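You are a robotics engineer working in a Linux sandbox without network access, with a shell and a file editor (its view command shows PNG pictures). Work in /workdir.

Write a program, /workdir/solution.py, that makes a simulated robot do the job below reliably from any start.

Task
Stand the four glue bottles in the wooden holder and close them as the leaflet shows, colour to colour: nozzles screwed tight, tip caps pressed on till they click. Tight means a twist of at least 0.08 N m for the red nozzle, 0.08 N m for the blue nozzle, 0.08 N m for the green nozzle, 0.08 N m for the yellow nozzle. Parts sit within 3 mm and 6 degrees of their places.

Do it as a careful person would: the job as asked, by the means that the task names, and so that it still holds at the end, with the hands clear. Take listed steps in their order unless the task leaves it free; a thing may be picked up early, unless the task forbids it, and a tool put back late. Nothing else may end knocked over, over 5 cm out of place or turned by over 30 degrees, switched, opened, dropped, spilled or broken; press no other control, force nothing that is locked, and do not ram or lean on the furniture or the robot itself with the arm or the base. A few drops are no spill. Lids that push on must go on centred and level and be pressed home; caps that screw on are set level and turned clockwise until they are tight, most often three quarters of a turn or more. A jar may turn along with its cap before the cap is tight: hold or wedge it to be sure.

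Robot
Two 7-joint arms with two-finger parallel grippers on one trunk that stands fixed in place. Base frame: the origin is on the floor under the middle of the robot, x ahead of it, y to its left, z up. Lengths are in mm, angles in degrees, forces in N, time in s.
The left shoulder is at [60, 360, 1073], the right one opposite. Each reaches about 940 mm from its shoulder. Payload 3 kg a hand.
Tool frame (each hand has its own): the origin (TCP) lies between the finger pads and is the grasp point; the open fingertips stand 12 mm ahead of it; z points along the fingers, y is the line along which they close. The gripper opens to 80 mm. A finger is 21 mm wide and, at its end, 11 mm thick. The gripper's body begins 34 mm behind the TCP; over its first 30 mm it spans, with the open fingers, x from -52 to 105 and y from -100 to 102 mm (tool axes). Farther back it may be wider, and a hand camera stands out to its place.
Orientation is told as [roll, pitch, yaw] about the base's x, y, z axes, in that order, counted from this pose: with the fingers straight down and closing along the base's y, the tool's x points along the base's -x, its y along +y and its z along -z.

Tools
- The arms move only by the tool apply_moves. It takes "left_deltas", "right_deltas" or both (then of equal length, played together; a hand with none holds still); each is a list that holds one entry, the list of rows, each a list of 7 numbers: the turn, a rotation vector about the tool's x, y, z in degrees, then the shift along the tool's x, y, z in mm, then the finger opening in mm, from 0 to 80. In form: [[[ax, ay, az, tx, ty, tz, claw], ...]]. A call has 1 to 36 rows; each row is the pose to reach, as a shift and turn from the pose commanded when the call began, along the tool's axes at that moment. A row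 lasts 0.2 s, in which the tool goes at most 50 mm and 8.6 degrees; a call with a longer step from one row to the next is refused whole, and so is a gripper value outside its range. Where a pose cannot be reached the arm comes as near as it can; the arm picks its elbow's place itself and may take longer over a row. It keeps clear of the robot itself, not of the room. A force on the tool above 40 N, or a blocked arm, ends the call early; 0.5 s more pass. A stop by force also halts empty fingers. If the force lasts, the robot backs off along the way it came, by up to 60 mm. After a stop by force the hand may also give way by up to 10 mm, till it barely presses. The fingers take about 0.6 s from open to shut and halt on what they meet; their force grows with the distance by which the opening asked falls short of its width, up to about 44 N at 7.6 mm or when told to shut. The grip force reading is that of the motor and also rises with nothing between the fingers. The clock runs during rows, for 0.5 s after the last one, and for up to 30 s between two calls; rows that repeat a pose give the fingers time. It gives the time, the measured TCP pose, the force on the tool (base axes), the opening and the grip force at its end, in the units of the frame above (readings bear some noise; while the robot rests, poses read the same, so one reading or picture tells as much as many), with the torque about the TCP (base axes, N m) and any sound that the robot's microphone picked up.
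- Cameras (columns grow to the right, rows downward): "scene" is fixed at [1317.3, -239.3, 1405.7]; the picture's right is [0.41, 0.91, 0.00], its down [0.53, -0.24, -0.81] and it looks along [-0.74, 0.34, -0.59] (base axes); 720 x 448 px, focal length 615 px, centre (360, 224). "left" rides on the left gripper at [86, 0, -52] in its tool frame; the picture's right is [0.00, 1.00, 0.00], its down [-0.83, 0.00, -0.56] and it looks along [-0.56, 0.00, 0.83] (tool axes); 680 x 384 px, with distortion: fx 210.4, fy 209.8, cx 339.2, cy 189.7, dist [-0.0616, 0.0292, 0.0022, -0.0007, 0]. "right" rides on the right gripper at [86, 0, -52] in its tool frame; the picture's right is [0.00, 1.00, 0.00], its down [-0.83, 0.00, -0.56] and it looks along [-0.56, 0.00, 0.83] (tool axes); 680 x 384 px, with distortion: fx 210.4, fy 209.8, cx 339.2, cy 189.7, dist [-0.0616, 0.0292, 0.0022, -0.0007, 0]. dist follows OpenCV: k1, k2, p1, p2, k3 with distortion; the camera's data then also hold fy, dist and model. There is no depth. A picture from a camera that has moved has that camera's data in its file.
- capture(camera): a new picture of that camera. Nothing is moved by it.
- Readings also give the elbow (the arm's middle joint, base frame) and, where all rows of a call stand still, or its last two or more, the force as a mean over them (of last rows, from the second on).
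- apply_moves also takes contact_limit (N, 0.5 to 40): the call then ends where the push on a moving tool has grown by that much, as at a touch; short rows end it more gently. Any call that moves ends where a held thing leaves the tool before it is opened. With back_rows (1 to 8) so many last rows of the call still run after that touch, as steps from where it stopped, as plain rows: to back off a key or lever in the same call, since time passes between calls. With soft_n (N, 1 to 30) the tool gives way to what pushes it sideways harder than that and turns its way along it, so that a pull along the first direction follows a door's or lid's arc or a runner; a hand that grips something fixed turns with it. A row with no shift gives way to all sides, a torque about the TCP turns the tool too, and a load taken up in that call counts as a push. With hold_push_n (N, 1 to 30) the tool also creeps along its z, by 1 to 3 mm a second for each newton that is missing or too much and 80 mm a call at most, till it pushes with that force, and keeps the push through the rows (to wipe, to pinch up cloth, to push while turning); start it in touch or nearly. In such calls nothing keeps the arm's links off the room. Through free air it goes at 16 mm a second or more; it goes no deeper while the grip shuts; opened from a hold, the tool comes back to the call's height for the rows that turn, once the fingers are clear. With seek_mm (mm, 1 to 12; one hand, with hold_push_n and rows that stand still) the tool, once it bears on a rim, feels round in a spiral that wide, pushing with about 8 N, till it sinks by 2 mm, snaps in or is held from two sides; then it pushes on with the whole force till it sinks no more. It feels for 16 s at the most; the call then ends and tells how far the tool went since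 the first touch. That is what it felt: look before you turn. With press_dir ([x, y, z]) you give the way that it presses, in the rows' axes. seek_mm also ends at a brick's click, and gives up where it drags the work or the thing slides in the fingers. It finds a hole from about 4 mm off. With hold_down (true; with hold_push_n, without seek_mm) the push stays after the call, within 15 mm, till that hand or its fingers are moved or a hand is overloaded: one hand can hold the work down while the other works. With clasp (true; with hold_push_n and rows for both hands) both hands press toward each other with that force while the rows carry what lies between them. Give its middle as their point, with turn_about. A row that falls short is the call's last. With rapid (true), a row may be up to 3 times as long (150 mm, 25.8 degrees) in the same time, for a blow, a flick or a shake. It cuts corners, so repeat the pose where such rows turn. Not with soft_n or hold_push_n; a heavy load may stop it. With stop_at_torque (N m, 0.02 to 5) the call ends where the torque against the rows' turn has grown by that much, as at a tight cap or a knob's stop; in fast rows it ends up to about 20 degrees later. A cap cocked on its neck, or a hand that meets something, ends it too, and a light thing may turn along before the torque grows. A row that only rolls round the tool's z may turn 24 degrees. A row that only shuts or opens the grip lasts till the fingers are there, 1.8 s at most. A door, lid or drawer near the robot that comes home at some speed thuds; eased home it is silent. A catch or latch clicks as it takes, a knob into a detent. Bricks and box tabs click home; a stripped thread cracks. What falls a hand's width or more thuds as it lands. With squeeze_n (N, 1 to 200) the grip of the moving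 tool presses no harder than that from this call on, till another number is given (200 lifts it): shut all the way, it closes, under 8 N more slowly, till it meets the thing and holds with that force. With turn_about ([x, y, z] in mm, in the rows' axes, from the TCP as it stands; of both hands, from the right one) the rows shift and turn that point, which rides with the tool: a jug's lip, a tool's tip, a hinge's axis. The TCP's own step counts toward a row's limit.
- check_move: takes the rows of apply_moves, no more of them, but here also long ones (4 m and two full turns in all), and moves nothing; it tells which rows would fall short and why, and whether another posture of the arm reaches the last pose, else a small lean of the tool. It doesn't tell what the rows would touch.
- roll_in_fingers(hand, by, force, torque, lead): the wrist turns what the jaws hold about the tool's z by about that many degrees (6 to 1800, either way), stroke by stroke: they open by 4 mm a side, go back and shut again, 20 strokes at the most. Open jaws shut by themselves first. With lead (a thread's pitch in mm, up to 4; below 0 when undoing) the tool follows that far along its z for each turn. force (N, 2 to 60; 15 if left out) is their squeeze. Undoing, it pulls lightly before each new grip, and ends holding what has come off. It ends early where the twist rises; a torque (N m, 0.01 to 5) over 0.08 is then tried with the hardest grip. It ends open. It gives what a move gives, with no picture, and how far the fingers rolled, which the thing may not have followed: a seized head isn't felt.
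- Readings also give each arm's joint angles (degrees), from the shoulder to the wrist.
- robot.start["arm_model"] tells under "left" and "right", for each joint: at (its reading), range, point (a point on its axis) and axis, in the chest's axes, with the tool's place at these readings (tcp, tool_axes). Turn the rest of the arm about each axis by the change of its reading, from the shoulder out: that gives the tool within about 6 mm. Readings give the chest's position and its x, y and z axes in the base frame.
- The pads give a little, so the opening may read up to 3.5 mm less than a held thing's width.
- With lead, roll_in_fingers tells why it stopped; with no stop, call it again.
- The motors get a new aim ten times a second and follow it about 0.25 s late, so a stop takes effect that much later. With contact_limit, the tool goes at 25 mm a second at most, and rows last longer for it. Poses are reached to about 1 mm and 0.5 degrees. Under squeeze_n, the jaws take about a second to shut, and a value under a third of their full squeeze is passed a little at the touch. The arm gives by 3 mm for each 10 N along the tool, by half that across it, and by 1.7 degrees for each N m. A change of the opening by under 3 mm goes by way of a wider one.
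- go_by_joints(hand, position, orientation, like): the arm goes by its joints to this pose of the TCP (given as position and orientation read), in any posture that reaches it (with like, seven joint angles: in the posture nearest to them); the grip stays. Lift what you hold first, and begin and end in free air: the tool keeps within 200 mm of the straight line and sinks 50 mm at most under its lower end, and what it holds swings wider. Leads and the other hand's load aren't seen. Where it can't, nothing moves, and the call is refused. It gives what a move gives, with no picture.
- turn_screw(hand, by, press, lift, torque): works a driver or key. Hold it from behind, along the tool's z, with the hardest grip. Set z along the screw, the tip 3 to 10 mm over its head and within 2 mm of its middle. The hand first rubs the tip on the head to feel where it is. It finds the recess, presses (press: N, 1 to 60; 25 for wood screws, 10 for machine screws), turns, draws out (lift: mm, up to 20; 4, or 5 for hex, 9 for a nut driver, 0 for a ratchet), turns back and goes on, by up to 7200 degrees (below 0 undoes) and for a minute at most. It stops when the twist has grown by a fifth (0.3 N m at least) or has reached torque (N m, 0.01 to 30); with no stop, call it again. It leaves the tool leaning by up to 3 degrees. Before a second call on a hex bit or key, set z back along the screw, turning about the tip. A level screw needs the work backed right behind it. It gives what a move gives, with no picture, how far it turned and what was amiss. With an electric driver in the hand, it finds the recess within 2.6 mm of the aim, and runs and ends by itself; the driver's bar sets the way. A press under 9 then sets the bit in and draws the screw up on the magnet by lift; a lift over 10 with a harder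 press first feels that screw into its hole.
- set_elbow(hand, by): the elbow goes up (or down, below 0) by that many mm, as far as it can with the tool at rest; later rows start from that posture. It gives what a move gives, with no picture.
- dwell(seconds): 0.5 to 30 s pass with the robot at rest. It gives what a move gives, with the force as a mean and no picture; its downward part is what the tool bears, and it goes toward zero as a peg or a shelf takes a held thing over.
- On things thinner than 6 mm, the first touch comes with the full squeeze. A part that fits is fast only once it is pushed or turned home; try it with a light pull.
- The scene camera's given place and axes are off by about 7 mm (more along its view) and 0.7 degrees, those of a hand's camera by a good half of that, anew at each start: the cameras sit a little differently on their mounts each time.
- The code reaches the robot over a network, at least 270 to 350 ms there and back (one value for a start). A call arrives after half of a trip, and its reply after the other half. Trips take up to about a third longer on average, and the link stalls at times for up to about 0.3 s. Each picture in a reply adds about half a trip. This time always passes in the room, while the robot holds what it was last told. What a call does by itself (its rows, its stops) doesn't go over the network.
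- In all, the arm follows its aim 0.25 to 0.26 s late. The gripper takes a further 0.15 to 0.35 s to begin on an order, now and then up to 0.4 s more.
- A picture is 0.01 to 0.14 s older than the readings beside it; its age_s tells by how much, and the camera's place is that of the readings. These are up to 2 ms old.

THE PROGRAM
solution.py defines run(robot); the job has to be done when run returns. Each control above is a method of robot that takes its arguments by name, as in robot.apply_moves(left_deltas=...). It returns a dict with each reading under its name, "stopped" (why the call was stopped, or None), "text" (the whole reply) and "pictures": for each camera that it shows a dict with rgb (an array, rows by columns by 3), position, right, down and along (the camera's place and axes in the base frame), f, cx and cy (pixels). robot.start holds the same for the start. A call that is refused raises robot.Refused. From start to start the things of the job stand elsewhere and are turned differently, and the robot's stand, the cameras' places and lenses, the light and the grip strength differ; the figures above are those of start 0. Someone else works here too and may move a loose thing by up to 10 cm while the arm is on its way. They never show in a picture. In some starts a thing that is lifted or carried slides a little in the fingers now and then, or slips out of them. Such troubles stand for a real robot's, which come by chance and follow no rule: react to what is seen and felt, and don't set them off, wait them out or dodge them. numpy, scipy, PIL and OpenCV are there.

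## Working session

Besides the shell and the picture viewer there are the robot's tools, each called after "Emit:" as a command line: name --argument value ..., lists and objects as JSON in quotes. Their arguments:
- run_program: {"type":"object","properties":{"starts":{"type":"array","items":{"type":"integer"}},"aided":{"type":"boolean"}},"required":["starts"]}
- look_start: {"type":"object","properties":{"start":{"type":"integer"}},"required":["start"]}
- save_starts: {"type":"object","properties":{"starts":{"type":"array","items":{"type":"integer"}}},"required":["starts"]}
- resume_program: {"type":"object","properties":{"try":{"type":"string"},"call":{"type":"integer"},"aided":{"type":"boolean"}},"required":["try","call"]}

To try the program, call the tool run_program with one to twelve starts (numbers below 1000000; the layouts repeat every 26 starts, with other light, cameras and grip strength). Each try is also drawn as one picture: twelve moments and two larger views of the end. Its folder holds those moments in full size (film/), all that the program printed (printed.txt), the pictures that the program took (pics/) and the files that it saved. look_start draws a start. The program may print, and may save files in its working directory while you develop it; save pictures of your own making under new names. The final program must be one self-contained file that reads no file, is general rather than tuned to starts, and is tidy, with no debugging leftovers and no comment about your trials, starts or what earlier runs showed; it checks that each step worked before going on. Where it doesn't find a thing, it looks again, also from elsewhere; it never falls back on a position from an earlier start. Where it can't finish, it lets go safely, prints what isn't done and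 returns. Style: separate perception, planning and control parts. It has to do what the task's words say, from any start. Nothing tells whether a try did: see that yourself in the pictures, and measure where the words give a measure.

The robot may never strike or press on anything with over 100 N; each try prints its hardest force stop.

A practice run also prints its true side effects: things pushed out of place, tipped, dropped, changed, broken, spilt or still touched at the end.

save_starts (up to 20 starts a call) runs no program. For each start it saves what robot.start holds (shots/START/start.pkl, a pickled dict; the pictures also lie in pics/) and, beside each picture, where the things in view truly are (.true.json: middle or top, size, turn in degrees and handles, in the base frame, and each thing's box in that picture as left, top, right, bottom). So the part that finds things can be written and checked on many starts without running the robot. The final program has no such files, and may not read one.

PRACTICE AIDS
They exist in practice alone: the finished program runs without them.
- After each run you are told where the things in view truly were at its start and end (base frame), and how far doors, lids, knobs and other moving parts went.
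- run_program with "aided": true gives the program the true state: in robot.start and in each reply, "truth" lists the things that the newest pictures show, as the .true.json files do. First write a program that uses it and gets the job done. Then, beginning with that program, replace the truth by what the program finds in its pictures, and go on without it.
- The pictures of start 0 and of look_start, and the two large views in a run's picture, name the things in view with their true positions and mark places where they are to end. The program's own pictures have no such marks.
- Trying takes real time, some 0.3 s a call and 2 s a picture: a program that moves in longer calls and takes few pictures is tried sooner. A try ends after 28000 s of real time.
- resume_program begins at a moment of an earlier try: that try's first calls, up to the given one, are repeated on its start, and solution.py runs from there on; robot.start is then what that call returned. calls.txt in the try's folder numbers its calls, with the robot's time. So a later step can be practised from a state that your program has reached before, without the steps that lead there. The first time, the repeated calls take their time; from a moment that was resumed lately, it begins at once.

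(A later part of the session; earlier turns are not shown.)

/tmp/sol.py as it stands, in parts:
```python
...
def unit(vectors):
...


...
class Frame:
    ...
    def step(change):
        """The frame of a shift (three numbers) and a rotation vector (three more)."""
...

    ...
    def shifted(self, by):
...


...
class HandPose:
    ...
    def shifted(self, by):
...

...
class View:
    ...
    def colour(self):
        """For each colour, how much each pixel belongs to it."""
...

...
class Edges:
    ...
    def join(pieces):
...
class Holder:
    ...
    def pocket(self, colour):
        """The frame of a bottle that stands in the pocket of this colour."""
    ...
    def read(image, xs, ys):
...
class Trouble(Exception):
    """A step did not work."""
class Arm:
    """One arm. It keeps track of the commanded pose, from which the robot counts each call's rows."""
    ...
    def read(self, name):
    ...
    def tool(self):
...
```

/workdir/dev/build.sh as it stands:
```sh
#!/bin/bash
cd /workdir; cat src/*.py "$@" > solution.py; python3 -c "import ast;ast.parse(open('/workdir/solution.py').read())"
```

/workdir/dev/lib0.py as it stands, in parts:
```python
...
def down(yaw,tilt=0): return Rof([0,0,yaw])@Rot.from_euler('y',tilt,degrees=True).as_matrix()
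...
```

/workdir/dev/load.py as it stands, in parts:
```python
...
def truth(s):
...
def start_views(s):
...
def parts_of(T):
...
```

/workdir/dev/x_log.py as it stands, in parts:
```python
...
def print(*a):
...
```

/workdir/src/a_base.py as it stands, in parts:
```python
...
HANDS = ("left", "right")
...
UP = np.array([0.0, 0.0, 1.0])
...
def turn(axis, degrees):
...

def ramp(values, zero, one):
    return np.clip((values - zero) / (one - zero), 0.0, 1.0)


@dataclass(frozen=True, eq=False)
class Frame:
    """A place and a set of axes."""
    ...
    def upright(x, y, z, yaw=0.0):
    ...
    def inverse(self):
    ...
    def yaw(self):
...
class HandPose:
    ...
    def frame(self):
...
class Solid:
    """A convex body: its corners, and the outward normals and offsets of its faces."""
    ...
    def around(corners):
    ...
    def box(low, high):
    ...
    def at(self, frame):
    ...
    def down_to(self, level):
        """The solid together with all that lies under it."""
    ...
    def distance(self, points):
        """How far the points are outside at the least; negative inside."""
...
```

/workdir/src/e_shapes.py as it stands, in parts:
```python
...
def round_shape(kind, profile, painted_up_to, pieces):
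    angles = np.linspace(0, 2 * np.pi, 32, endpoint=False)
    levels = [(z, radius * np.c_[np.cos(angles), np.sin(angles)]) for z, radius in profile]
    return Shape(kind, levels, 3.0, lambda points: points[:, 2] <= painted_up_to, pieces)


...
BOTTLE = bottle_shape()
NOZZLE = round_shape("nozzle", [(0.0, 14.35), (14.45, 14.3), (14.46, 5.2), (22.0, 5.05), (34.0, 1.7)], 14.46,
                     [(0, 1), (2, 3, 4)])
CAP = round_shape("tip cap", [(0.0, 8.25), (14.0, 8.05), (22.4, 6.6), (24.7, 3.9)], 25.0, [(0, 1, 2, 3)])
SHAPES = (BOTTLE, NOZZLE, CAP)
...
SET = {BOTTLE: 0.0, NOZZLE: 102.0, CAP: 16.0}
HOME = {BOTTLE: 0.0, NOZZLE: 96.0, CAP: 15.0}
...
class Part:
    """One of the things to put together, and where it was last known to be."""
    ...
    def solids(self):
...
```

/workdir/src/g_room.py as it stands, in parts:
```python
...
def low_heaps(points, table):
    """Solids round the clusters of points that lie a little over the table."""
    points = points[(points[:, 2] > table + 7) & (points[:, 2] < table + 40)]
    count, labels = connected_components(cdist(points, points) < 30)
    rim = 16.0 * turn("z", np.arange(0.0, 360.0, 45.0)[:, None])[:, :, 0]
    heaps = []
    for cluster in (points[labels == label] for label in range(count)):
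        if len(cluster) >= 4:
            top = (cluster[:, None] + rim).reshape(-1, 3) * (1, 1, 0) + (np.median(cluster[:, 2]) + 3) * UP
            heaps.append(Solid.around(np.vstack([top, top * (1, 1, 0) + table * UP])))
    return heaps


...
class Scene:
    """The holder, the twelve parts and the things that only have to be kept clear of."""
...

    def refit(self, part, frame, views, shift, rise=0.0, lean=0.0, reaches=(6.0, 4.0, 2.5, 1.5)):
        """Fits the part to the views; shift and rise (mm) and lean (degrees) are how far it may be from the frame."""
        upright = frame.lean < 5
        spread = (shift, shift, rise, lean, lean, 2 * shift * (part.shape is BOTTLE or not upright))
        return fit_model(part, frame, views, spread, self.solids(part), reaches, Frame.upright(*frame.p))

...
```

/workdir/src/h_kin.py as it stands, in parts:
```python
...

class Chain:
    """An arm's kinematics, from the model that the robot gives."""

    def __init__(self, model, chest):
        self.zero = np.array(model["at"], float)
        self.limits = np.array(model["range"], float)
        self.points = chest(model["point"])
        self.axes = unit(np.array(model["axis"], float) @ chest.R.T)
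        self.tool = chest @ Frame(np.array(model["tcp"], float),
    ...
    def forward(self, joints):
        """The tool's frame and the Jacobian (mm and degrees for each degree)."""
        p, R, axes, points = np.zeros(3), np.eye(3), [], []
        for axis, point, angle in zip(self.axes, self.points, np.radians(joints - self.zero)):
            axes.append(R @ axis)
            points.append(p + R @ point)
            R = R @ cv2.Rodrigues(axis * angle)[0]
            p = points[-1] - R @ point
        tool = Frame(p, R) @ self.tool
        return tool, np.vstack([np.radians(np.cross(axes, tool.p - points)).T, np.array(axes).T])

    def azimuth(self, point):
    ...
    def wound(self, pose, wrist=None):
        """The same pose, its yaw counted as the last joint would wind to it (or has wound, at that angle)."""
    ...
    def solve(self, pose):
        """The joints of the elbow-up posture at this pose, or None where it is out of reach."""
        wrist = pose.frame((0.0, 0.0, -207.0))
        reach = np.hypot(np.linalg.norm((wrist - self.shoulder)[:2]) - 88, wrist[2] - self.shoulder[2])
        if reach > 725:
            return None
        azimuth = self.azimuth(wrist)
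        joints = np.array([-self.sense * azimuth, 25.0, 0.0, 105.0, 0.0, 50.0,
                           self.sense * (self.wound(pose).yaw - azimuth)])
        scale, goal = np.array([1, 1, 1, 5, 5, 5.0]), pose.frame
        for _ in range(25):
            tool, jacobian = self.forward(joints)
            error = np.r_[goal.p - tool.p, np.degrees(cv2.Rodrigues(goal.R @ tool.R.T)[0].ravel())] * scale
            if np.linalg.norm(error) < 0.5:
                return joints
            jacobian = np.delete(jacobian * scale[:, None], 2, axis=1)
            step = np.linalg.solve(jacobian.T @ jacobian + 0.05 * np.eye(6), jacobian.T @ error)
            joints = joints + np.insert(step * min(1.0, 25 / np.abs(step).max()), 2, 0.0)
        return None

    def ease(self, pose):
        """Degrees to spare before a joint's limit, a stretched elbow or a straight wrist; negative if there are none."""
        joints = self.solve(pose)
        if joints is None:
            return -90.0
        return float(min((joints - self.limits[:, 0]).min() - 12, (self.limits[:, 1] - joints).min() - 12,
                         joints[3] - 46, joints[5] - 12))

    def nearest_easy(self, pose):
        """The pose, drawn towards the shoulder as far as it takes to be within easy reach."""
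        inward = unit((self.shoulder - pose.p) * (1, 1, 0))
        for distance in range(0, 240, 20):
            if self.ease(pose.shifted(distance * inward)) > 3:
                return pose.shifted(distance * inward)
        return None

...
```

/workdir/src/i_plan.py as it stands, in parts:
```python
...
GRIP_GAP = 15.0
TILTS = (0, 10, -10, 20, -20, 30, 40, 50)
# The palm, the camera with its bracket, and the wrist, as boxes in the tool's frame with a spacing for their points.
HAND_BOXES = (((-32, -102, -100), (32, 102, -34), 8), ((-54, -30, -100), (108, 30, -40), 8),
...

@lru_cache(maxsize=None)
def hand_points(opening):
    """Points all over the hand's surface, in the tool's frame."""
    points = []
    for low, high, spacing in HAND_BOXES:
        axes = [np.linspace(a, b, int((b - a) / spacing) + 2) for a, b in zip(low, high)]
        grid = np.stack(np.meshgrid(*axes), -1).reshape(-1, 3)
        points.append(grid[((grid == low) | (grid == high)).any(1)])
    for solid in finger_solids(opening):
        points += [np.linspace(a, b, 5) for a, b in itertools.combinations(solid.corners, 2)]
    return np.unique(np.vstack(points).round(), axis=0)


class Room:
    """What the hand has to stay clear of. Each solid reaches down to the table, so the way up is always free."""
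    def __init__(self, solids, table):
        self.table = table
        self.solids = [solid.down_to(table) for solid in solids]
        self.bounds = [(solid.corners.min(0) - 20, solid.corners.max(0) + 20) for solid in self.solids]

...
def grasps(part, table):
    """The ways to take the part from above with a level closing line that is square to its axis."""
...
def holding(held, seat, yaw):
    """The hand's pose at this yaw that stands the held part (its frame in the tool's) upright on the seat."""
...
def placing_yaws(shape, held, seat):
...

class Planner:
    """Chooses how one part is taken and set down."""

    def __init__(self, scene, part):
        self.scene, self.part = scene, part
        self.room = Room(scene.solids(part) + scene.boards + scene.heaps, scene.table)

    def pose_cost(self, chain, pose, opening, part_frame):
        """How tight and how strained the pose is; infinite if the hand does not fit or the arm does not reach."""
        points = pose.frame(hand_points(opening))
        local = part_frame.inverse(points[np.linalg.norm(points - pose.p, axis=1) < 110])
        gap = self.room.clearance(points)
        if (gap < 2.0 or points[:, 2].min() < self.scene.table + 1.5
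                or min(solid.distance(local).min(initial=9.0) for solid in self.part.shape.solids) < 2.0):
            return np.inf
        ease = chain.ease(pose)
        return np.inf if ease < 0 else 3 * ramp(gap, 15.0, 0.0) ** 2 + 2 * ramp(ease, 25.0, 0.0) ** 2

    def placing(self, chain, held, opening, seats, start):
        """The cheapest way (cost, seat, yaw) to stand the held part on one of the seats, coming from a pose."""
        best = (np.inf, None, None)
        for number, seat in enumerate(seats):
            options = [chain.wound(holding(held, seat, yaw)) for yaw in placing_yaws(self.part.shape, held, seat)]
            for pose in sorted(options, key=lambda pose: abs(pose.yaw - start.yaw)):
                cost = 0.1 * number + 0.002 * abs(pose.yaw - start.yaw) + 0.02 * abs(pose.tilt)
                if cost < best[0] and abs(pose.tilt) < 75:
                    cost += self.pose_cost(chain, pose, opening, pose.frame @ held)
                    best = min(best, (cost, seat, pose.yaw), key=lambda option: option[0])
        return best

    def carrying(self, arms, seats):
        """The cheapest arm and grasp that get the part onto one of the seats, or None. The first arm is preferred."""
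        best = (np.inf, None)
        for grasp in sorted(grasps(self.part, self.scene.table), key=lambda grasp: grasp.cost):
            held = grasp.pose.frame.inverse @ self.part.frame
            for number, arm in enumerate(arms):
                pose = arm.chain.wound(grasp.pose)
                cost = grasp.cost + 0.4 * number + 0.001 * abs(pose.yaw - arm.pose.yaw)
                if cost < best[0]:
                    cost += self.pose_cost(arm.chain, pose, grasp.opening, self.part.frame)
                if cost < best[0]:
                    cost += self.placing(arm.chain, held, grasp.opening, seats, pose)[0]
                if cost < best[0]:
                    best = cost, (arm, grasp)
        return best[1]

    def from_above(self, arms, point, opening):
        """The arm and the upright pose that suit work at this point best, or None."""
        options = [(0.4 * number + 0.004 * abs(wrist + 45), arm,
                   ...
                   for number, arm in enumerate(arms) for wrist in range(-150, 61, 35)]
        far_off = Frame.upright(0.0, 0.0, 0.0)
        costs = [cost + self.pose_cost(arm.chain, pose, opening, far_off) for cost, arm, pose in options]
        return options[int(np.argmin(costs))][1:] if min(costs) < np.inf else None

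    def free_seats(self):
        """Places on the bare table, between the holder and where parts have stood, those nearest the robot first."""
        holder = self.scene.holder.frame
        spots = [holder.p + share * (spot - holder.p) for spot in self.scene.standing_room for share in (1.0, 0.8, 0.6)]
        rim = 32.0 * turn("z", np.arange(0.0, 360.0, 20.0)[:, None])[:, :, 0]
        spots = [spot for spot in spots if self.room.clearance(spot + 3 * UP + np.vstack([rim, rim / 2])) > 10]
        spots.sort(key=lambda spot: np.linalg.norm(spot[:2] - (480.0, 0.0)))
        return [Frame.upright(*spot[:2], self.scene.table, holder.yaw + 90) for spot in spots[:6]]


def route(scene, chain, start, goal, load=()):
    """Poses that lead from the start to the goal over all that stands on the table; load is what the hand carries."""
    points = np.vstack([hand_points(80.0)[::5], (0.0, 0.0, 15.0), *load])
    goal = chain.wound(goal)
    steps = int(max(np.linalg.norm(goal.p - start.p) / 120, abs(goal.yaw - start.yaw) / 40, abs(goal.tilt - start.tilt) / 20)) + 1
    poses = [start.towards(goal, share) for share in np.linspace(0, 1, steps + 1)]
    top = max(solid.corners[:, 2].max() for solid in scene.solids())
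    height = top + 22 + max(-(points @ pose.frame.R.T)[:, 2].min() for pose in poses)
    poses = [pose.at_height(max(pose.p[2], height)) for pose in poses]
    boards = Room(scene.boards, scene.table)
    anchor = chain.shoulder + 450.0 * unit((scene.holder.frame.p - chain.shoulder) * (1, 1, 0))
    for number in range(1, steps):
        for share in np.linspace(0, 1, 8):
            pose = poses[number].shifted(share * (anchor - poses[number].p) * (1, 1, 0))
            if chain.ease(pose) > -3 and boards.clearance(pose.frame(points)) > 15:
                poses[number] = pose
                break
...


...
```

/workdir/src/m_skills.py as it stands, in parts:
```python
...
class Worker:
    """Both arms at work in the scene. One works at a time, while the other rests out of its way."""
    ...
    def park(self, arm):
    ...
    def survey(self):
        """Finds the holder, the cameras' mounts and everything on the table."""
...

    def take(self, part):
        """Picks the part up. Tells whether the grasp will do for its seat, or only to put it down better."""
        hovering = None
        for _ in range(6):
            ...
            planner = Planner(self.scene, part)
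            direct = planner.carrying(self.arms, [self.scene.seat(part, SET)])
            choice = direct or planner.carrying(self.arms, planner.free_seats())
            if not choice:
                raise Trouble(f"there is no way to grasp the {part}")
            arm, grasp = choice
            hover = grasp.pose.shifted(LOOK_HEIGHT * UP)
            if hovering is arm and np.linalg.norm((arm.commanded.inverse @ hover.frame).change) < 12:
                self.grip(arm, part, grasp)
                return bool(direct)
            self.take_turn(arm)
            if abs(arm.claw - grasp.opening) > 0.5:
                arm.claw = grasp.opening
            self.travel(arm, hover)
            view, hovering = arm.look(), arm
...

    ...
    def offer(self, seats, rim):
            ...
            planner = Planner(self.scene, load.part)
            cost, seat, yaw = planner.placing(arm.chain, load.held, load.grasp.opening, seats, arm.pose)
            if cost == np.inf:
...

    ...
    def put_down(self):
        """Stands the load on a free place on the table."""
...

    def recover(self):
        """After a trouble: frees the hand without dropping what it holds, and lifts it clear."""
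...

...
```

View /tmp/m.png

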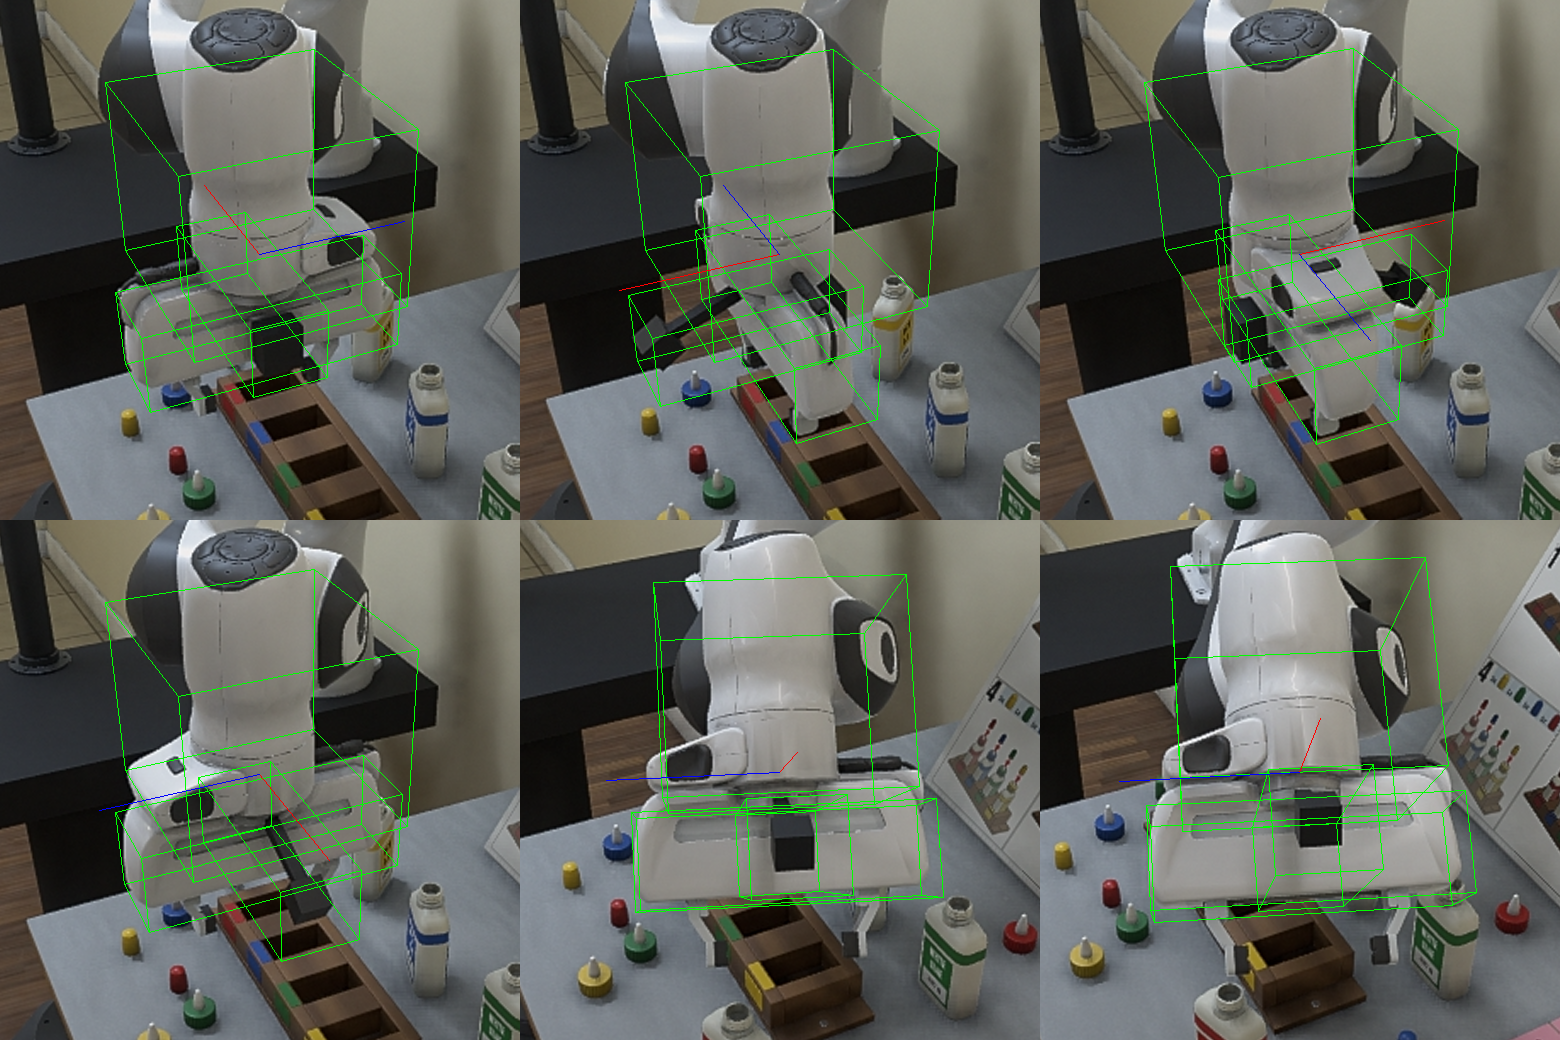

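```bash
cd /workdir && python3 - <<'EOF'
s=open('src/h_kin.py').read()
s=s.replace('''        """The tool's frame and the Jacobian (mm and degrees for each degree)."""''','''        """The tool's frame, and a point on each joint's axis with the axis."""''')
s=s.replace('''        tool = Frame(p, R) @ self.tool
        return tool, np.vstack([np.radians(np.cross(axes, tool.p - points)).T, np.array(axes).T])
''','''        return Frame(p, R) @ self.tool, np.array(points), np.array(axes)
''')
s=s.replace("tool, jacobian = self.forward(joints)","tool, points, axes = self.forward(joints)")
s=s.replace("            jacobian = np.delete(jacobian * scale[:, None], 2, axis=1)\n","            jacobian = np.vstack([np.radians(np.cross(axes, tool.p - points)).T, axes.T])\n            jacobian = np.delete(jacobian * scale[:, None], 2, axis=1)\n")
a=s.index("    def ease("); b=s.index("    def nearest_easy")
s=s[:a]+'''    def spare(self, joints):
        """Degrees to spare before a joint's limit, a stretched elbow or a straight wrist; negative if there are none."""
        if joints is None:
            return -90.0
        return float(min((joints - self.limits[:, 0]).min() - 8, (self.limits[:, 1] - joints).min() - 8,
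                         joints[3] - 34, joints[5] - 2))

    def ease(self, pose):
        return self.spare(self.solve(pose))

    def wrist_balls(self, joints):
        """The middles of balls, WRIST_RADIUS in size, that hold the wrist's housing and the forearm."""
        _, points, axes = self.forward(joints)
        return np.vstack([points[5] + np.outer((-60, 0, 60), axes[5]), np.linspace(points[5], points[3], 6)[1:4]])

'''+s[b:]
s=s.replace("distance * inward)) > 3:","distance * inward)) > 12:")
s=s.replace("class Chain:","WRIST_RADIUS = 60.0\n\n\nclass Chain:")
open('src/h_kin.py','w').write(s)

s=open('src/i_plan.py').read()
a=s.index("# The palm, the camera"); b=s.index("@lru_cache")
s=s[:a]+'''# The palm, its upper part, the block behind it and the camera, as boxes in the tool's frame.
HAND_BOXES = (((-22, -100, -56), (22, 102, -34)), ((-32, -102, -140), (32, 102, -56)),
              ((-53, -20, -98), (-22, 20, -43)), ((22, -20, -100), (107, 20, -42)))


'''+s[b:]
s=s.replace('''    points = []
    for low, high, spacing in HAND_BOXES:
        axes = [np.linspace(a, b, int((b - a) / spacing) + 2) for a, b in zip(low, high)]''','''    points = [circle(48.0, 30) + z * UP for z in range(-280, -90, 10)]
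    for low, high in HAND_BOXES:
        axes = [np.linspace(a, b, (b - a) // 8 + 2) for a, b in zip(low, high)]''')
a=s.index("        self.bounds = "); b=s.index("@dataclass\nclass Grasp")
s=s[:a]+'''        self.bounds = [(solid.corners.min(0), solid.corners.max(0)) for solid in self.solids]

    def clearance(self, points, radius=0.0):
        """The gap, up to 20 mm, between the nearest solid and balls round the points."""
        gap, low, high = 20.0 + radius, points.min(0), points.max(0)
        for solid, (start, end) in zip(self.solids, self.bounds):
            if (start - gap < high).all() and (end + gap > low).all():
                gap = solid.distance(points[((points > start - gap) & (points < end + gap)).all(1)]).min(initial=gap)
        return float(gap - radius)


'''+s[b:]
a=s.index("class Planner:"); b=s.index("    def from_above")
s=s[:a]+'''class Planner:
    """Chooses how one part is taken and set down."""

    def __init__(self, scene, part):
        self.scene, self.part = scene, part
        base = scene.base(part) if part.shape is CAP else None
        self.room = Room(scene.solids(part, base) + scene.boards, scene.table)
        self.heaps = Room(scene.heaps, scene.table)
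        self.base = Room(base.solids if base else [], scene.table)

    def pose_cost(self, chain, pose, opening, held=None):
        """How tight and how strained the pose is; infinite if the hand does not fit or the arm does not reach."""
        hand = hand_points(opening)
        points = pose.frame(hand)
        gap = self.room.clearance(points)
        if min(gap, self.base.clearance(points), points[:, 2].min() - self.scene.table) < 1.5:
            return np.inf
        if held and min(solid.distance(held.inverse(hand[hand[:, 2] > -60])).min() for solid in self.part.shape.solids) < 2:
            return np.inf
        joints = chain.solve(pose)
        if chain.spare(joints) < 0:
            return np.inf
        balls = chain.wrist_balls(joints)
        gap = min(gap, self.room.clearance(balls, WRIST_RADIUS), balls[:, 2].min() - WRIST_RADIUS - self.scene.table)
        return np.inf if gap < 1.5 else (3 * ramp(gap, 15.0, 0.0) ** 2 + 3 * ramp(chain.spare(joints), 30.0, 0.0) ** 2
                                         + 2 * ramp(self.heaps.clearance(points), 8.0, -8.0))

    def placing(self, chain, held, opening, seats, yaw):
        """The cheapest way (cost, seat, yaw) to stand the held part on one of the seats, coming from this yaw."""
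        best = (np.inf, None, None)
        for number, seat in enumerate(seats):
            options = [chain.wound(holding(held, seat, other)) for other in placing_yaws(self.part.shape, held, seat)]
            for pose in sorted(options, key=lambda pose: abs(pose.yaw - yaw)):
                cost = 0.1 * number + 0.002 * abs(pose.yaw - yaw) + 0.02 * abs(pose.tilt)
                if cost < best[0] and abs(pose.tilt) < 75:
                    cost += self.pose_cost(chain, pose, opening, held)
                    best = min(best, (cost, seat, pose.yaw), key=lambda option: option[0])
        return best

    def carrying(self, arms, seats):
        """The cheapest arm and grasp that get the part onto one of the seats, or None. The first arm is preferred."""
        best, placings = (np.inf, None), {}
        for grasp in sorted(grasps(self.part, self.scene.table), key=lambda grasp: grasp.cost):
            held = grasp.pose.frame.inverse @ self.part.frame
            for number, arm in enumerate(arms):
                pose = arm.chain.wound(grasp.pose)
                way = (arm, *(held.R if self.part.shape is BOTTLE else held.R[:, 2]).round(1).ravel())
                cost = grasp.cost + 0.4 * number + 0.001 * abs(pose.yaw - arm.pose.yaw)
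                if cost + placings.get(way, 0.0) < best[0]:
                    cost += self.pose_cost(arm.chain, pose, grasp.opening, held)
                    if cost < best[0] and way not in placings:
                        placings[way] = self.placing(arm.chain, held, grasp.opening, seats, pose.yaw)[0]
                    best = min(best, (cost + placings.get(way, 0.0), (arm, grasp)), key=lambda option: option[0])
        return best[1]

'''+s[b:]
s=s.replace('''        far_off = Frame.upright(0.0, 0.0, 0.0)
''','').replace("pose, opening, far_off)","pose, opening)")
s=s.replace('''        rim = 32.0 * turn("z", np.arange(0.0, 360.0, 20.0)[:, None])[:, :, 0]
        spots = [spot for spot in spots if self.room.clearance(spot + 3 * UP + np.vstack([rim, rim / 2])) > 10]
''','''        spots = [spot for spot in spots
                 if min(room.clearance((spot + 3 * UP)[None], 32.0) for room in (self.room, self.heaps)) > 10]
''')
s=s.replace("chain.ease(pose) > -3 and","chain.ease(pose) > 3 and")
open('src/i_plan.py','w').write(s)
s=open('src/a_base.py').read()
s=s.replace('''def ramp(''','''def circle(radius, count):
    angles = np.linspace(0, 2 * np.pi, count, endpoint=False)
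    return radius * np.c_[np.cos(angles), np.sin(angles), np.zeros(count)]


def ramp(''')
open('src/a_base.py','w').write(s)
s=open('src/e_shapes.py').read()
s=s.replace('''    angles = np.linspace(0, 2 * np.pi, 32, endpoint=False)
    levels = [(z, radius * np.c_[np.cos(angles), np.sin(angles)]) for z, radius in profile]
''','''    levels = [(z, circle(radius, 32)[:, :2]) for z, radius in profile]
''')
open('src/e_shapes.py','w').write(s)
s=open('src/g_room.py').read()
s=s.replace('''    rim = 16.0 * turn("z", np.arange(0.0, 360.0, 45.0)[:, None])[:, :, 0]
''','').replace("cluster[:, None] + rim","cluster[:, None] + circle(14.0, 8)").replace("if len(cluster) >= 4:","if len(cluster) >= 4 and np.ptp(cluster, axis=0).max() > 15:")
open('src/g_room.py','w').write(s)
s=open('src/m_skills.py').read()
s=s.replace("load.grasp.opening, seats, arm.pose)","load.grasp.opening, seats, arm.pose.yaw)")
open('src/m_skills.py','w').write(s)
EOF
cd dev; cat > p13.py <<'EOF'
from load import *
class FakeRobot:
    def __init__(s,n): s.start=start(n)
def fake_scene(s):
    h=max(filter(None,map(spot_holder,start_views(s))),key=lambda f:f[1].agreement)[0]
    H=Holder(Frame.upright(*h.frame.p[:2]+(2,2),740,round(h.frame.yaw/45)*45),h.order)
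    S=Scene.__new__(Scene); S.holder=H; S.table=740.; T=truth(s)
    S.parts={(p.shape,p.colour):p for p in parts_of(T)}
    for sh in SHAPES:
        for c in H.order: S.parts.setdefault((sh,c),Part(sh,c))
    S.boards=[Solid.around(H.frame([(u,250+z*.6+w,z) for u in (-330,700) for z in (0,400) for w in (0,6)])).down_to(740)]
    S.heaps=[Solid.box((240,-170,0),(300,210,18)).at(H.frame)]
    S.standing_room=[p.frame.p for p in S.parts.values() if p.frame]
    return S
if __name__=='__main__':
  for s in map(int,sys.argv[1:]):
    S=fake_scene(s); arms=[Arm(FakeRobot(s),h) for h in HANDS]; o=[]; t=time.time()
    for sh in SHAPES:
        for c in S.holder.order:
            p=S.parts[sh,c]
            if p.frame is None: o.append('?')
            else:
                pl=Planner(S,p); seat=S.seat(p,SET); r=pl.carrying(arms,[seat]); tag=''
                if not r: r=pl.carrying(arms,pl.free_seats()); tag='RELAY'
                if r:
                    a,g=r; gap=pl.room.clearance(g.pose.frame(hand_points(g.opening))); e=a.chain.ease(g.pose)
                    o.append(f"{tag}{a.hand[0]}{'W' if g.width>50 else ''}{g.pose.tilt or ''}"+(f'g{gap:.0f}' if gap<7 else '')+(f'e{e:.0f}' if e<12 else ''))
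                else: o.append(f'NONE{c}{S.holder.frame.inverse(p.frame.p)[:2].round()}')
            p.frame=S.seat(p,HOME); p.placed=True
            if sh is NOZZLE and not Planner(S,p).from_above(arms,p.frame((0,0,14.5)),44): o.append('NOSCREW')
        o.append('|')
    print(s,*o,'%.0fs'%(time.time()-t),flush=True)
EOF
(python3 p13.py $(seq 0 12) > /tmp/a.txt & sleep 1; python3 p13.py $(seq 13 25) > /tmp/b.txt; wait); cat /tmp/a.txt /tmp/b.txt
```

```text
0 r-20 l l l | l l rg4 l | r NONEblue[213.  42.] r l | 10s
1 lg6 l rW30 l | l r l l10 | l l l l | 10s
2 l l r l | r l l l | l l l l-10 | 9s
3 lg6 r l l | r l10 r l-20 | l r r r | 12s
4 l l rW40e11 r | NONEred[ 11. 189.] r r r | l-20g4e10 l l-10 r10 | 15s
5 l l l l | l-20 l r-20 l | l l r l | 6s
6 r r l l | r-10 l r l | r r r r | 9s
7 l r l lW | r l l10 l | l50g6 l l10 l | 9s
8 l r l l | r-10 l l l | l l l l10 | 7s
9 l r l l | l r r-10 r-10 | r l l l20g7 | 8s
10 l l r l | l r r l | l l l l | 6s
11 l10 l l rW | l r l r | l l l-20 l | 7s
12 l10 r l l | r-20e8 l l l | l l r r-10 | 11s
13 l r r l | r-20 l l l-20 | l l l l | 8s
14 l r l l | r l r l | r r-10 l r | 9s
15 lg6 r l l | l10 r r r | l r l r | 13s
16 l l l l30 | r l-20 l r40 | r r-20 l r-20g3 | 11s
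17 l l l l | r l-10 l l | l l r-20 l | 9s
18 l rW10 l le10 | l10 l l l-20 | r l l r-10 | 9s
19 l r rW l | r l l10 r | l l10 l l-20 | 9s
20 r l l r | r r l10 l | r l l r-20 | 7s
21 lW-10 l r30 r | l l l r | l50 NONEblue[93. 76.] l-10 r | 14s
22 r l l l | l l r-20g7 l-20 | r l10 l l | 9s
23 l10 r10 l r | r r l-20 r | r r l l10 | 14s
24 lg6 r l lW-20 | r l r l | l10 r l50g3 l | 11s
25 l r l r | NONEred[166. -37.] l r-20g3 l10 | l-10 l l r | 10s
```

```bash
cd /workdir/dev; cat > p14.py <<'EOF'
from p13 import *
for s,sh0,c0 in ((0,CAP,'blue'),(4,NOZZLE,'red'),(21,CAP,'blue'),(25,NOZZLE,'red')):
    S=fake_scene(s); arms=[Arm(FakeRobot(s),h) for h in HANDS]; q=S.parts[sh0,c0]; o=[]
    print(s,q,q.frame.p,[round(np.linalg.norm((q.frame.p-a.chain.shoulder)[:2])) for a in arms],[(p.colour[0],*S.holder.frame.inverse(p.frame.p)[:2].round().tolist()) for p in S.parts.values() if p.shape is BOTTLE])
    def rep():
        pl=Planner(S,q); L=[]
        for g in grasps(q,740):
            for a in arms:
                j=a.chain.solve(g.pose)
                if a.chain.spare(j)>-4:
                    b=a.chain.wrist_balls(j); G=(pl.room.clearance(g.pose.frame(hand_points(g.opening))),pl.room.clearance(b,60),b[:,2].min()-800,a.chain.spare(j)+1.5)
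                    L.append((min(G),*G,g.pose.yaw,g.pose.tilt))
        return np.array(sorted(L)[::-1][:2])[:,1:].round().tolist()
    for sh in SHAPES:
        for c in S.holder.order:
            p=S.parts[sh,c]
            if p is q: break
            if sh is BOTTLE or c=='red': print('   before',p,rep())
            p.frame=S.seat(p,HOME)
        if p is q: break
    print('   at turn',rep())
EOF
python3 p14.py
```

```text
0 blue tip cap [877. 101. 740.] [857, 938] [('r', 184.0, -95.0), ('b', 30.0, 104.0), ('g', 154.0, 112.0), ('y', -120.0, 127.0)]
   before red bottle [[-14.0, -8.0, 83.0, 16.0, 180.0, 30.0], [-14.0, -13.0, 90.0, 17.0, 165.0, 30.0]]
   before blue bottle [[-14.0, -8.0, 53.0, 8.0, 210.0, 50.0], [-14.0, -8.0, 83.0, 16.0, 180.0, 30.0]]
   before green bottle [[-14.0, -0.0, 52.0, 14.0, 180.0, 40.0], [-14.0, -5.0, 83.0, 16.0, 180.0, 30.0]]
   before yellow bottle [[2.0, -3.0, 52.0, 14.0, 180.0, 40.0], [-9.0, 20.0, 42.0, 11.0, 180.0, 50.0]]
   before red nozzle [[-6.0, -3.0, 52.0, 14.0, 180.0, 40.0], [-12.0, -12.0, 63.0, 16.0, 195.0, 40.0]]
   before red tip cap [[-10.0, -3.0, 52.0, 14.0, 180.0, 40.0], [-12.0, -13.0, 63.0, 16.0, 195.0, 40.0]]
   at turn [[-10.0, -3.0, 52.0, 14.0, 180.0, 40.0], [-12.0, -13.0, 63.0, 16.0, 195.0, 40.0]]
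4 red nozzle [863.  51. 740.] [860, 902] [('r', -129.0, 116.0), ('b', -85.0, -144.0), ('g', 164.0, 99.0), ('y', -205.0, -114.0)]
   before red bottle [[8.0, 0.0, 87.0, 2.0, 195.0, 30.0], [2.0, -8.0, 64.0, 13.0, 195.0, 40.0]]
   before blue bottle [[2.0, 1.0, 64.0, 13.0, 195.0, 40.0], [5.0, 0.0, 87.0, 15.0, 165.0, 30.0]]
   before green bottle [[2.0, 1.0, 64.0, 13.0, 195.0, 40.0], [5.0, 0.0, 87.0, 15.0, 165.0, 30.0]]
   before yellow bottle [[2.0, 1.0, 64.0, 13.0, 195.0, 40.0], [5.0, 0.0, 87.0, 15.0, 165.0, 30.0]]
   at turn [[2.0, 1.0, 64.0, 13.0, 195.0, 40.0], [5.0, 0.0, 87.0, 15.0, 165.0, 30.0]]
21 blue tip cap [775. -83. 740.] [841, 767] [('r', 50.0, 153.0), ('b', -135.0, -130.0), ('g', 140.0, 146.0), ('y', -33.0, -79.0)]
   before red bottle [[4.0, 20.0, 163.0, 27.0, 60.0, 0.0], [4.0, 20.0, 163.0, 27.0, 45.0, 0.0]]
   before blue bottle [[5.0, 20.0, 163.0, 27.0, 60.0, 0.0], [4.0, 20.0, 163.0, 27.0, 45.0, 0.0]]
   before green bottle [[5.0, 20.0, 163.0, 27.0, 60.0, 0.0], [4.0, 20.0, 163.0, 27.0, 45.0, 0.0]]
   before yellow bottle [[12.0, 20.0, 163.0, 27.0, 45.0, 0.0], [12.0, 20.0, 163.0, 14.0, 210.0, 0.0]]
   before red nozzle [[-2.0, 20.0, 163.0, 27.0, 195.0, 0.0], [-6.0, 20.0, 163.0, 27.0, 180.0, 0.0]]
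   before red tip cap [[-2.0, 20.0, 163.0, 27.0, 195.0, 0.0], [-6.0, 20.0, 163.0, 27.0, 180.0, 0.0]]
   at turn [[-2.0, 20.0, 163.0, 27.0, 195.0, 0.0], [-6.0, 20.0, 163.0, 27.0, 180.0, 0.0]]
25 red nozzle [791.  22. 740.] [805, 825] [('r', -79.0, -155.0), ('b', -97.0, 211.0), ('g', 57.0, 127.0), ('y', -174.0, 131.0)]
   before red bottle [[8.0, 20.0, 143.0, 23.0, 165.0, 10.0], [8.0, 20.0, 143.0, 16.0, 150.0, 10.0]]
   before blue bottle [[8.0, 20.0, 143.0, 23.0, 165.0, 10.0], [8.0, 20.0, 143.0, 16.0, 150.0, 10.0]]
   before green bottle [[8.0, 20.0, 143.0, 23.0, 165.0, 10.0], [8.0, 20.0, 143.0, 16.0, 150.0, 10.0]]
   before yellow bottle [[8.0, 20.0, 143.0, 23.0, 165.0, 10.0], [8.0, 20.0, 143.0, 16.0, 150.0, 10.0]]
   at turn [[-3.0, 20.0, 86.0, 13.0, -90.0, 40.0], [-3.0, 20.0, 67.0, 14.0, -90.0, 50.0]]
```

```bash
cd /workdir && python3 - <<'EOF'
s=open('src/h_kin.py').read()
s=s.replace('''        _, points, axes = self.forward(joints)
        return np.vstack([points[5] + np.outer((-60, 0, 60), axes[5]), np.linspace(points[5], points[3], 6)[1:4]])
''','''        tool, points, _ = self.forward(joints)
        bulge = unit(np.cross(points[5] - tool.p, tool.R[:, 2]))
        forearm = np.linspace(points[5], points[3], 6)[1:4]
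        return np.vstack([points[5] + np.outer((-15, 30, 75), bulge), forearm, forearm[0] + 60 * bulge])
''').replace("WRIST_RADIUS = 60.0","WRIST_RADIUS = 54.0")
open('src/h_kin.py','w').write(s)

s=open('src/i_plan.py').read()
s=s.replace("TILTS = (0, 10, -10, 20, -20, 30, 40, 50)","TILTS = (0, 8, -8, 15, -15, 20, -20, 25, 30, 35, 40, 48)")
s=s.replace('''    def __init__(self, scene, part):
        self.scene, self.part = scene, part
        base = scene.base(part) if part.shape is CAP else None
        self.room = Room(scene.solids(part, base) + scene.boards, scene.table)
''','''    def __init__(self, scene, part, solids=None):
        self.scene, self.part = scene, part
        base = scene.base(part) if part.shape is CAP and solids is None else None
        self.room = Room((solids or scene.solids(part, base)) + scene.boards, scene.table)
''')
s=s.replace('''        """The cheapest arm and grasp that get the part onto one of the seats, or None. The first arm is preferred."""
        best, placings = (np.inf, None), {}''','''        """The cheapest way (cost, arm, grasp) to get the part onto one of the seats. The first arm is preferred."""
        best, placings = (np.inf, None, None), {}''')
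s=s.replace("if cost < best[0] and way not in placings:","if seats is not None and cost < best[0] and way not in placings:")
s=s.replace("(arm, grasp)), key=lambda option: option[0])\n        return best[1]","arm, grasp), key=lambda option: option[0])\n        return best")
a=s.index("    def free_seats"); b=s.index("def route(")
s=s[:a]+'''    def free_seats(self):
        """Places on the bare table among those where parts have stood: roomy ones near the robot first."""
        holder, corners = self.scene.holder, self.scene.standing_room
        spots = np.array([(a + b) / 2 for a, b in itertools.combinations_with_replacement(corners + [holder.frame.p], 2)])
        spots = np.array([spot for spot in spots
                          if min(room.clearance((spot + 3 * UP)[None], 32.0) for room in (self.room, self.heaps)) > 10])
        seats = []
        for spot in sorted(spots, key=lambda spot: np.linalg.norm(spot[:2] - (450.0, 0.0)) - 4 * min(
                solid.distance(spot + 3 * UP).clip(0, 80) for solid in holder.solids + self.scene.boards)):
            if len(seats) < 5 and all(np.linalg.norm(seat.p - spot) > 40 for seat in seats):
                seats.append(Frame.upright(*spot[:2], self.scene.table, holder.frame.yaw + 90))
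        return seats


def later_cost(scene, arms, part):
    """How hard it will be to grasp a loose part when its turn comes and the holder is full."""
    solids = scene.holder.solids
    for other in scene.parts.values():
        stage = SHAPES.index(other.shape) - SHAPES.index(part.shape)
        if other is not part:
            solids += [solid.at(scene.home(other)) for solid in other.shape.solids] if stage <= 0 else other.solids
    return Planner(scene, part, solids).carrying(arms, None)[0]


'''+s[b:]
open('src/i_plan.py','w').write(s)

s=open('src/g_room.py').read()
s=s.replace('''    def refit(''','''    def home(self, part):
        """The part's frame when the job is done."""
        height = sum(HOME[shape] for shape in SHAPES[:SHAPES.index(part.shape) + 1])
        return self.holder.pocket(part.colour).shifted(height * UP)

    def refit(''')
open('src/g_room.py','w').write(s)

s=open('src/m_skills.py').read()
s=s.replace('''    def take(self, part):
        """Picks''','''    def take(self, part, aside=False):
        """Picks''')
s=s.replace('''            direct = planner.carrying(self.arms, [self.scene.seat(part, SET)])
            choice = direct or planner.carrying(self.arms, planner.free_seats())
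            if not choice:
                raise Trouble(f"there is no way to grasp the {part}")
            arm, grasp = choice
''','''            _, arm, grasp = (np.inf, None, None) if aside else planner.carrying(self.arms, [self.scene.seat(part, SET)])
            direct = arm is not None
            if not direct:
                _, arm, grasp = planner.carrying(self.arms, planner.free_seats())
            if arm is None:
                raise Trouble(f"there is no way to grasp the {part}")
''').replace("return bool(direct)","return direct")
s=s.replace('''            if abs(arm.claw - grasp.opening) > 0.5:
                arm.claw = grasp.opening
''','''            arm.claw = grasp.opening
''')
s=s.replace('''    def recover(self):''','''    def move_aside(self, part):
        """Takes a part from a place that the full holder would wall in, and stands it where there is room."""
        self.take(part, aside=True)
        self.put_down()

    def recover(self):''')
open('src/m_skills.py','w').write(s)
EOF
cat > src/z_job.py <<'EOF'


# ======================================================================================================================
# The job
# ======================================================================================================================

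ROUNDS = 5
AWKWARD = 4.0


def attempt(worker, step, part):
    try:
        step(part)
    except Trouble as trouble:
        print(f"Setback: {trouble}.")
        worker.recover()


def free_walled_in(worker, walled_in):
    """Moves aside those of the parts that can be had more easily now than later, and strikes them off."""
    for part, cost in list(walled_in.items()):
        if part.frame is None or part.placed:
            del walled_in[part]
        elif Planner(worker.scene, part).carrying(worker.arms, None)[0] < cost - 1.0:
            del walled_in[part]
            attempt(worker, worker.move_aside, part)


def work_through(worker):
    """The leaflet's steps in their order: all bottles, then all nozzles, then all tip caps."""
    scene = worker.scene
    costs = {part: later_cost(scene, worker.arms, part) for part in scene.parts.values()
             if part.frame and part.shape is not BOTTLE}
    walled_in = {part: cost for part, cost in costs.items() if cost > AWKWARD}

    def distance_from_walled_in(part):
        return min((np.linalg.norm(part.frame.p - other.frame.p) for other in walled_in if part.frame and other.frame), default=0)

    for shape, _ in itertools.product(SHAPES, range(ROUNDS)):
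        for part in sorted((scene.parts[shape, colour] for colour in scene.holder.order), key=distance_from_walled_in):
            base = scene.base(part)
            if not part.done and (base is None or base.done):
                walled_in.pop(part, None)
                free_walled_in(worker, walled_in)
                attempt(worker, worker.assemble, part)


def run(robot):
    worker = Worker(robot)
    try:
        worker.survey()
        work_through(worker)
    except (Trouble, robot.Refused) as trouble:
        print(f"Stopped: {trouble}.")
    try:
        worker.park(worker.arms[0])
    except (Trouble, robot.Refused) as trouble:
        print(f"Could not draw back: {trouble}.")
    left = [str(part) for part in worker.scene.parts.values() if not part.done] if worker.scene else ["everything"]
    print(f"Not done: {', '.join(left)}." if left else "All four bottles stand closed in the holder.")
EOF
cd dev; python3 - <<'EOF'
s=open('p13.py').read()
s=s[:s.index("if __name__")]+'''class FakeWorker:
    def __init__(w,s): w.scene=fake_scene(s); w.arms=[Arm(FakeRobot(s),h) for h in HANDS]; w.o=[]
    def tag(w,pl,r):
        c,a,g=r; j=a.chain.solve(g.pose); gap=min(pl.room.clearance(g.pose.frame(hand_points(g.opening))),pl.room.clearance(a.chain.wrist_balls(j),WRIST_RADIUS)); e=a.chain.spare(j)
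        return f"{a.hand[0]}{'W' if g.width>50 else ''}{g.pose.tilt or ''}"+(f'g{gap:.0f}' if gap<7 else '')+(f'e{e:.0f}' if e<12 else '')
    def recover(w): pass
    def move_aside(w,p):
        pl=Planner(w.scene,p); seats=pl.free_seats(); r=pl.carrying(w.arms,seats)
        if r[1] is None: w.o.append('NOASIDE'); return
        p.frame=pl.placing(r[1].chain,r[2].pose.frame.inverse@p.frame,r[2].opening,seats,r[2].pose.yaw)[1]
        w.o.append(f'ASIDE[{p} {w.tag(pl,r)} {w.scene.holder.frame.inverse(p.frame.p)[:2].round()}]')
    def assemble(w,p):
        S=w.scene; pl=Planner(S,p); r=pl.carrying(w.arms,[S.seat(p,SET)])
        w.o.append(w.tag(pl,r) if r[1] else f'NONE[{p}]')
        p.frame=S.seat(p,HOME); p.placed=p.done=True
        if p.shape is NOZZLE and not Planner(S,p).from_above(w.arms,p.frame((0,0,14.5)),44): w.o.append('NOSCREW')
if __name__=='__main__':
  for s in map(int,sys.argv[1:]):
    w=FakeWorker(s); t=time.time(); work_through(w)
    print(s,*w.o,'%.0fs'%(time.time()-t),flush=True)
'''
open('p13.py','w').write(s)
EOF
(python3 p13.py $(seq 0 12) > /tmp/a.txt & sleep 1; python3 p13.py $(seq 13 25) > /tmp/b.txt; wait); cat /tmp/a.txt /tmp/b.txt
```

```text
0 l ASIDE[blue tip cap l25g5e1 [  3. 168.]] r25 lW l l l rg4 l r l r l 25s
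1 lg6 l rW25 l l r l l8 l l l l 16s
2 l l r l r l l l l l l l-8 16s
3 lg6 r l l r l8 r l-20 l r r r 24s
4 l rW40e11 l r l35g2 r r r l25g6e10 l l-15 r8 39s
5 l l l l l-20 l r-20 l l l r l 18s
6 r r l l r-8 l r l r r r r 26s
7 l r l l8 r l l8 l l48g6 l l8 l 22s
8 l r l l r-15 l l l8 l l l l8 18s
9 l r l l l r r-8 r-8 r l l l25 21s
10 l l r l l r r l l l l8 l 14s
11 l15 l l rW l r l r l l l-20 l 15s
12 l8 r l l r-20e8 l l l l-8 l r l-15 20s
13 l r r l r-20 l l l-20 l l l l8 22s
14 l r l l r l r l r r-8 l r 17s
15 lg6 r l l l8 r r r l r l r 21s
16 l l l l30 r l-20 l r40 r r-20 l r-20g3 25s
17 l l l l r l-8 l l l l r-20 l 17s
18 l rW8 l le10 l8 l l l-20 r l8 l r-15 20s
19 l r rW l r l l8 r8 l l8 l l-20 24s
20 r l l r r8 r l8 l r l l r-20 21s
21 ASIDE[blue tip cap rg4 [-117.  128.]] r25 lW15 r l l l l r l48 l l-8 r 35s
22 r l l l l l r-15g6 l-15 r l8 l l 23s
23 l8 r8 l r r r l-20 r r r l l8 29s
24 lg6 r l r-15 r l r l8 l8 r l48g3 l 25s
25 ASIDE[red nozzle l8 [136. -88.]] l l r r r l8 r-20g3 l8 l-15 l l r 23s
```

```bash
cd /workdir
dev/build.sh dev/x_log.py
```

```text
(no output)
```

Emit:
run_program --starts '[5]' --aided true

```text
start 5: the program ran to its end; ended at 1574 s after 748 calls; force stops 0; side effects: none; picture: runs/013_start5/film.png
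truly, at the start (base frame, mm): red-labelled glue bottle middle [772.0, 41.0, 793.0], turned 129.0 degrees; blue-labelled glue bottle middle [562.0, 15.0, 793.0], turned -60.0 degrees; green-labelled glue bottle middle [682.0, 306.0, 793.0], turned -20.0 degrees; yellow-labelled glue bottle middle [601.0, 305.0, 793.0], turned 36.0 degrees; red nozzle middle [530.0, 240.0, 757.0], turned -47.0 degrees; red tip cap middle [766.0, 325.0, 752.0], turned 14.0 degrees; blue nozzle middle [796.0, 253.0, 757.0], turned -51.0 degrees; blue tip cap middle [687.0, 50.0, 752.0], turned -155.0 degrees; green nozzle middle [542.0, 83.0, 757.0], turned 89.0 degrees; green tip cap middle [443.0, 236.0, 752.0], turned -151.0 degrees; yellow nozzle middle [660.0, -28.0, 757.0], turned -164.0 degrees; yellow tip cap middle [715.0, -28.0, 752.0], turned -112.0 degrees; glue bottle leaflet middle [656.0, 500.0, 873.0], turned 2.0 degrees
truly, at the end (base frame, mm): red-labelled glue bottle middle [520.0, 159.0, 801.0], turned 90.0 degrees; blue-labelled glue bottle middle [562.0, 14.0, 793.0], turned -90.0 degrees; green-labelled glue bottle middle [647.0, 160.0, 801.0], turned -90.0 degrees; yellow-labelled glue bottle middle [604.0, 278.0, 793.0], turned 91.0 degrees; red nozzle middle [530.0, 240.0, 757.0], turned -47.0 degrees; red tip cap middle [766.0, 325.0, 752.0], turned 14.0 degrees; blue nozzle middle [796.0, 253.0, 757.0], turned -51.0 degrees; blue tip cap middle [687.0, 50.0, 752.0], turned -155.0 degrees; green nozzle middle [542.0, 83.0, 757.0], turned 89.0 degrees; green tip cap middle [443.0, 236.0, 752.0], turned -151.0 degrees; yellow nozzle middle [660.0, -28.0, 757.0], turned -164.0 degrees; yellow tip cap middle [715.0, -28.0, 752.0], turned -112.0 degrees
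Setback: the blue bottle does not go onto its seat.
Setback: the yellow bottle does not go onto its seat.
Setback: the blue bottle does not go onto its seat.
Setback: the yellow bottle does not go onto its seat.
Setback: the blue bottle does not go onto its seat.
Setback: the yellow bottle does not go onto its seat.
Setback: the blue bottle does not go onto its seat.
Setback: the yellow bottle does not go onto its seat.
Setback: the blue bottle does not go onto its seat.
Setback: the yellow bottle does not go onto its seat.
Setback: the fingers met something over the red nozzle.
Setback: there is no way to grasp the green nozzle.
Setback: the right hand did not arrive (out of reach).
Setback: there is no way to grasp the green nozzle.
Setback: the fingers met something over the red nozzle.
Setback: there is no way to grasp the green nozzle.
Setback: the fingers met something over the red nozzle.
Setback: there is no way to grasp the green nozzle.
Setback: the fingers met something over the red nozzle.
Setback: there is no way to grasp the green nozzle.
Not done: blue bottle, yellow bottle, red nozzle, blue nozzle, green nozzle, yellow nozzle, red tip cap, blue tip cap, green tip cap, yellow tip cap.
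```

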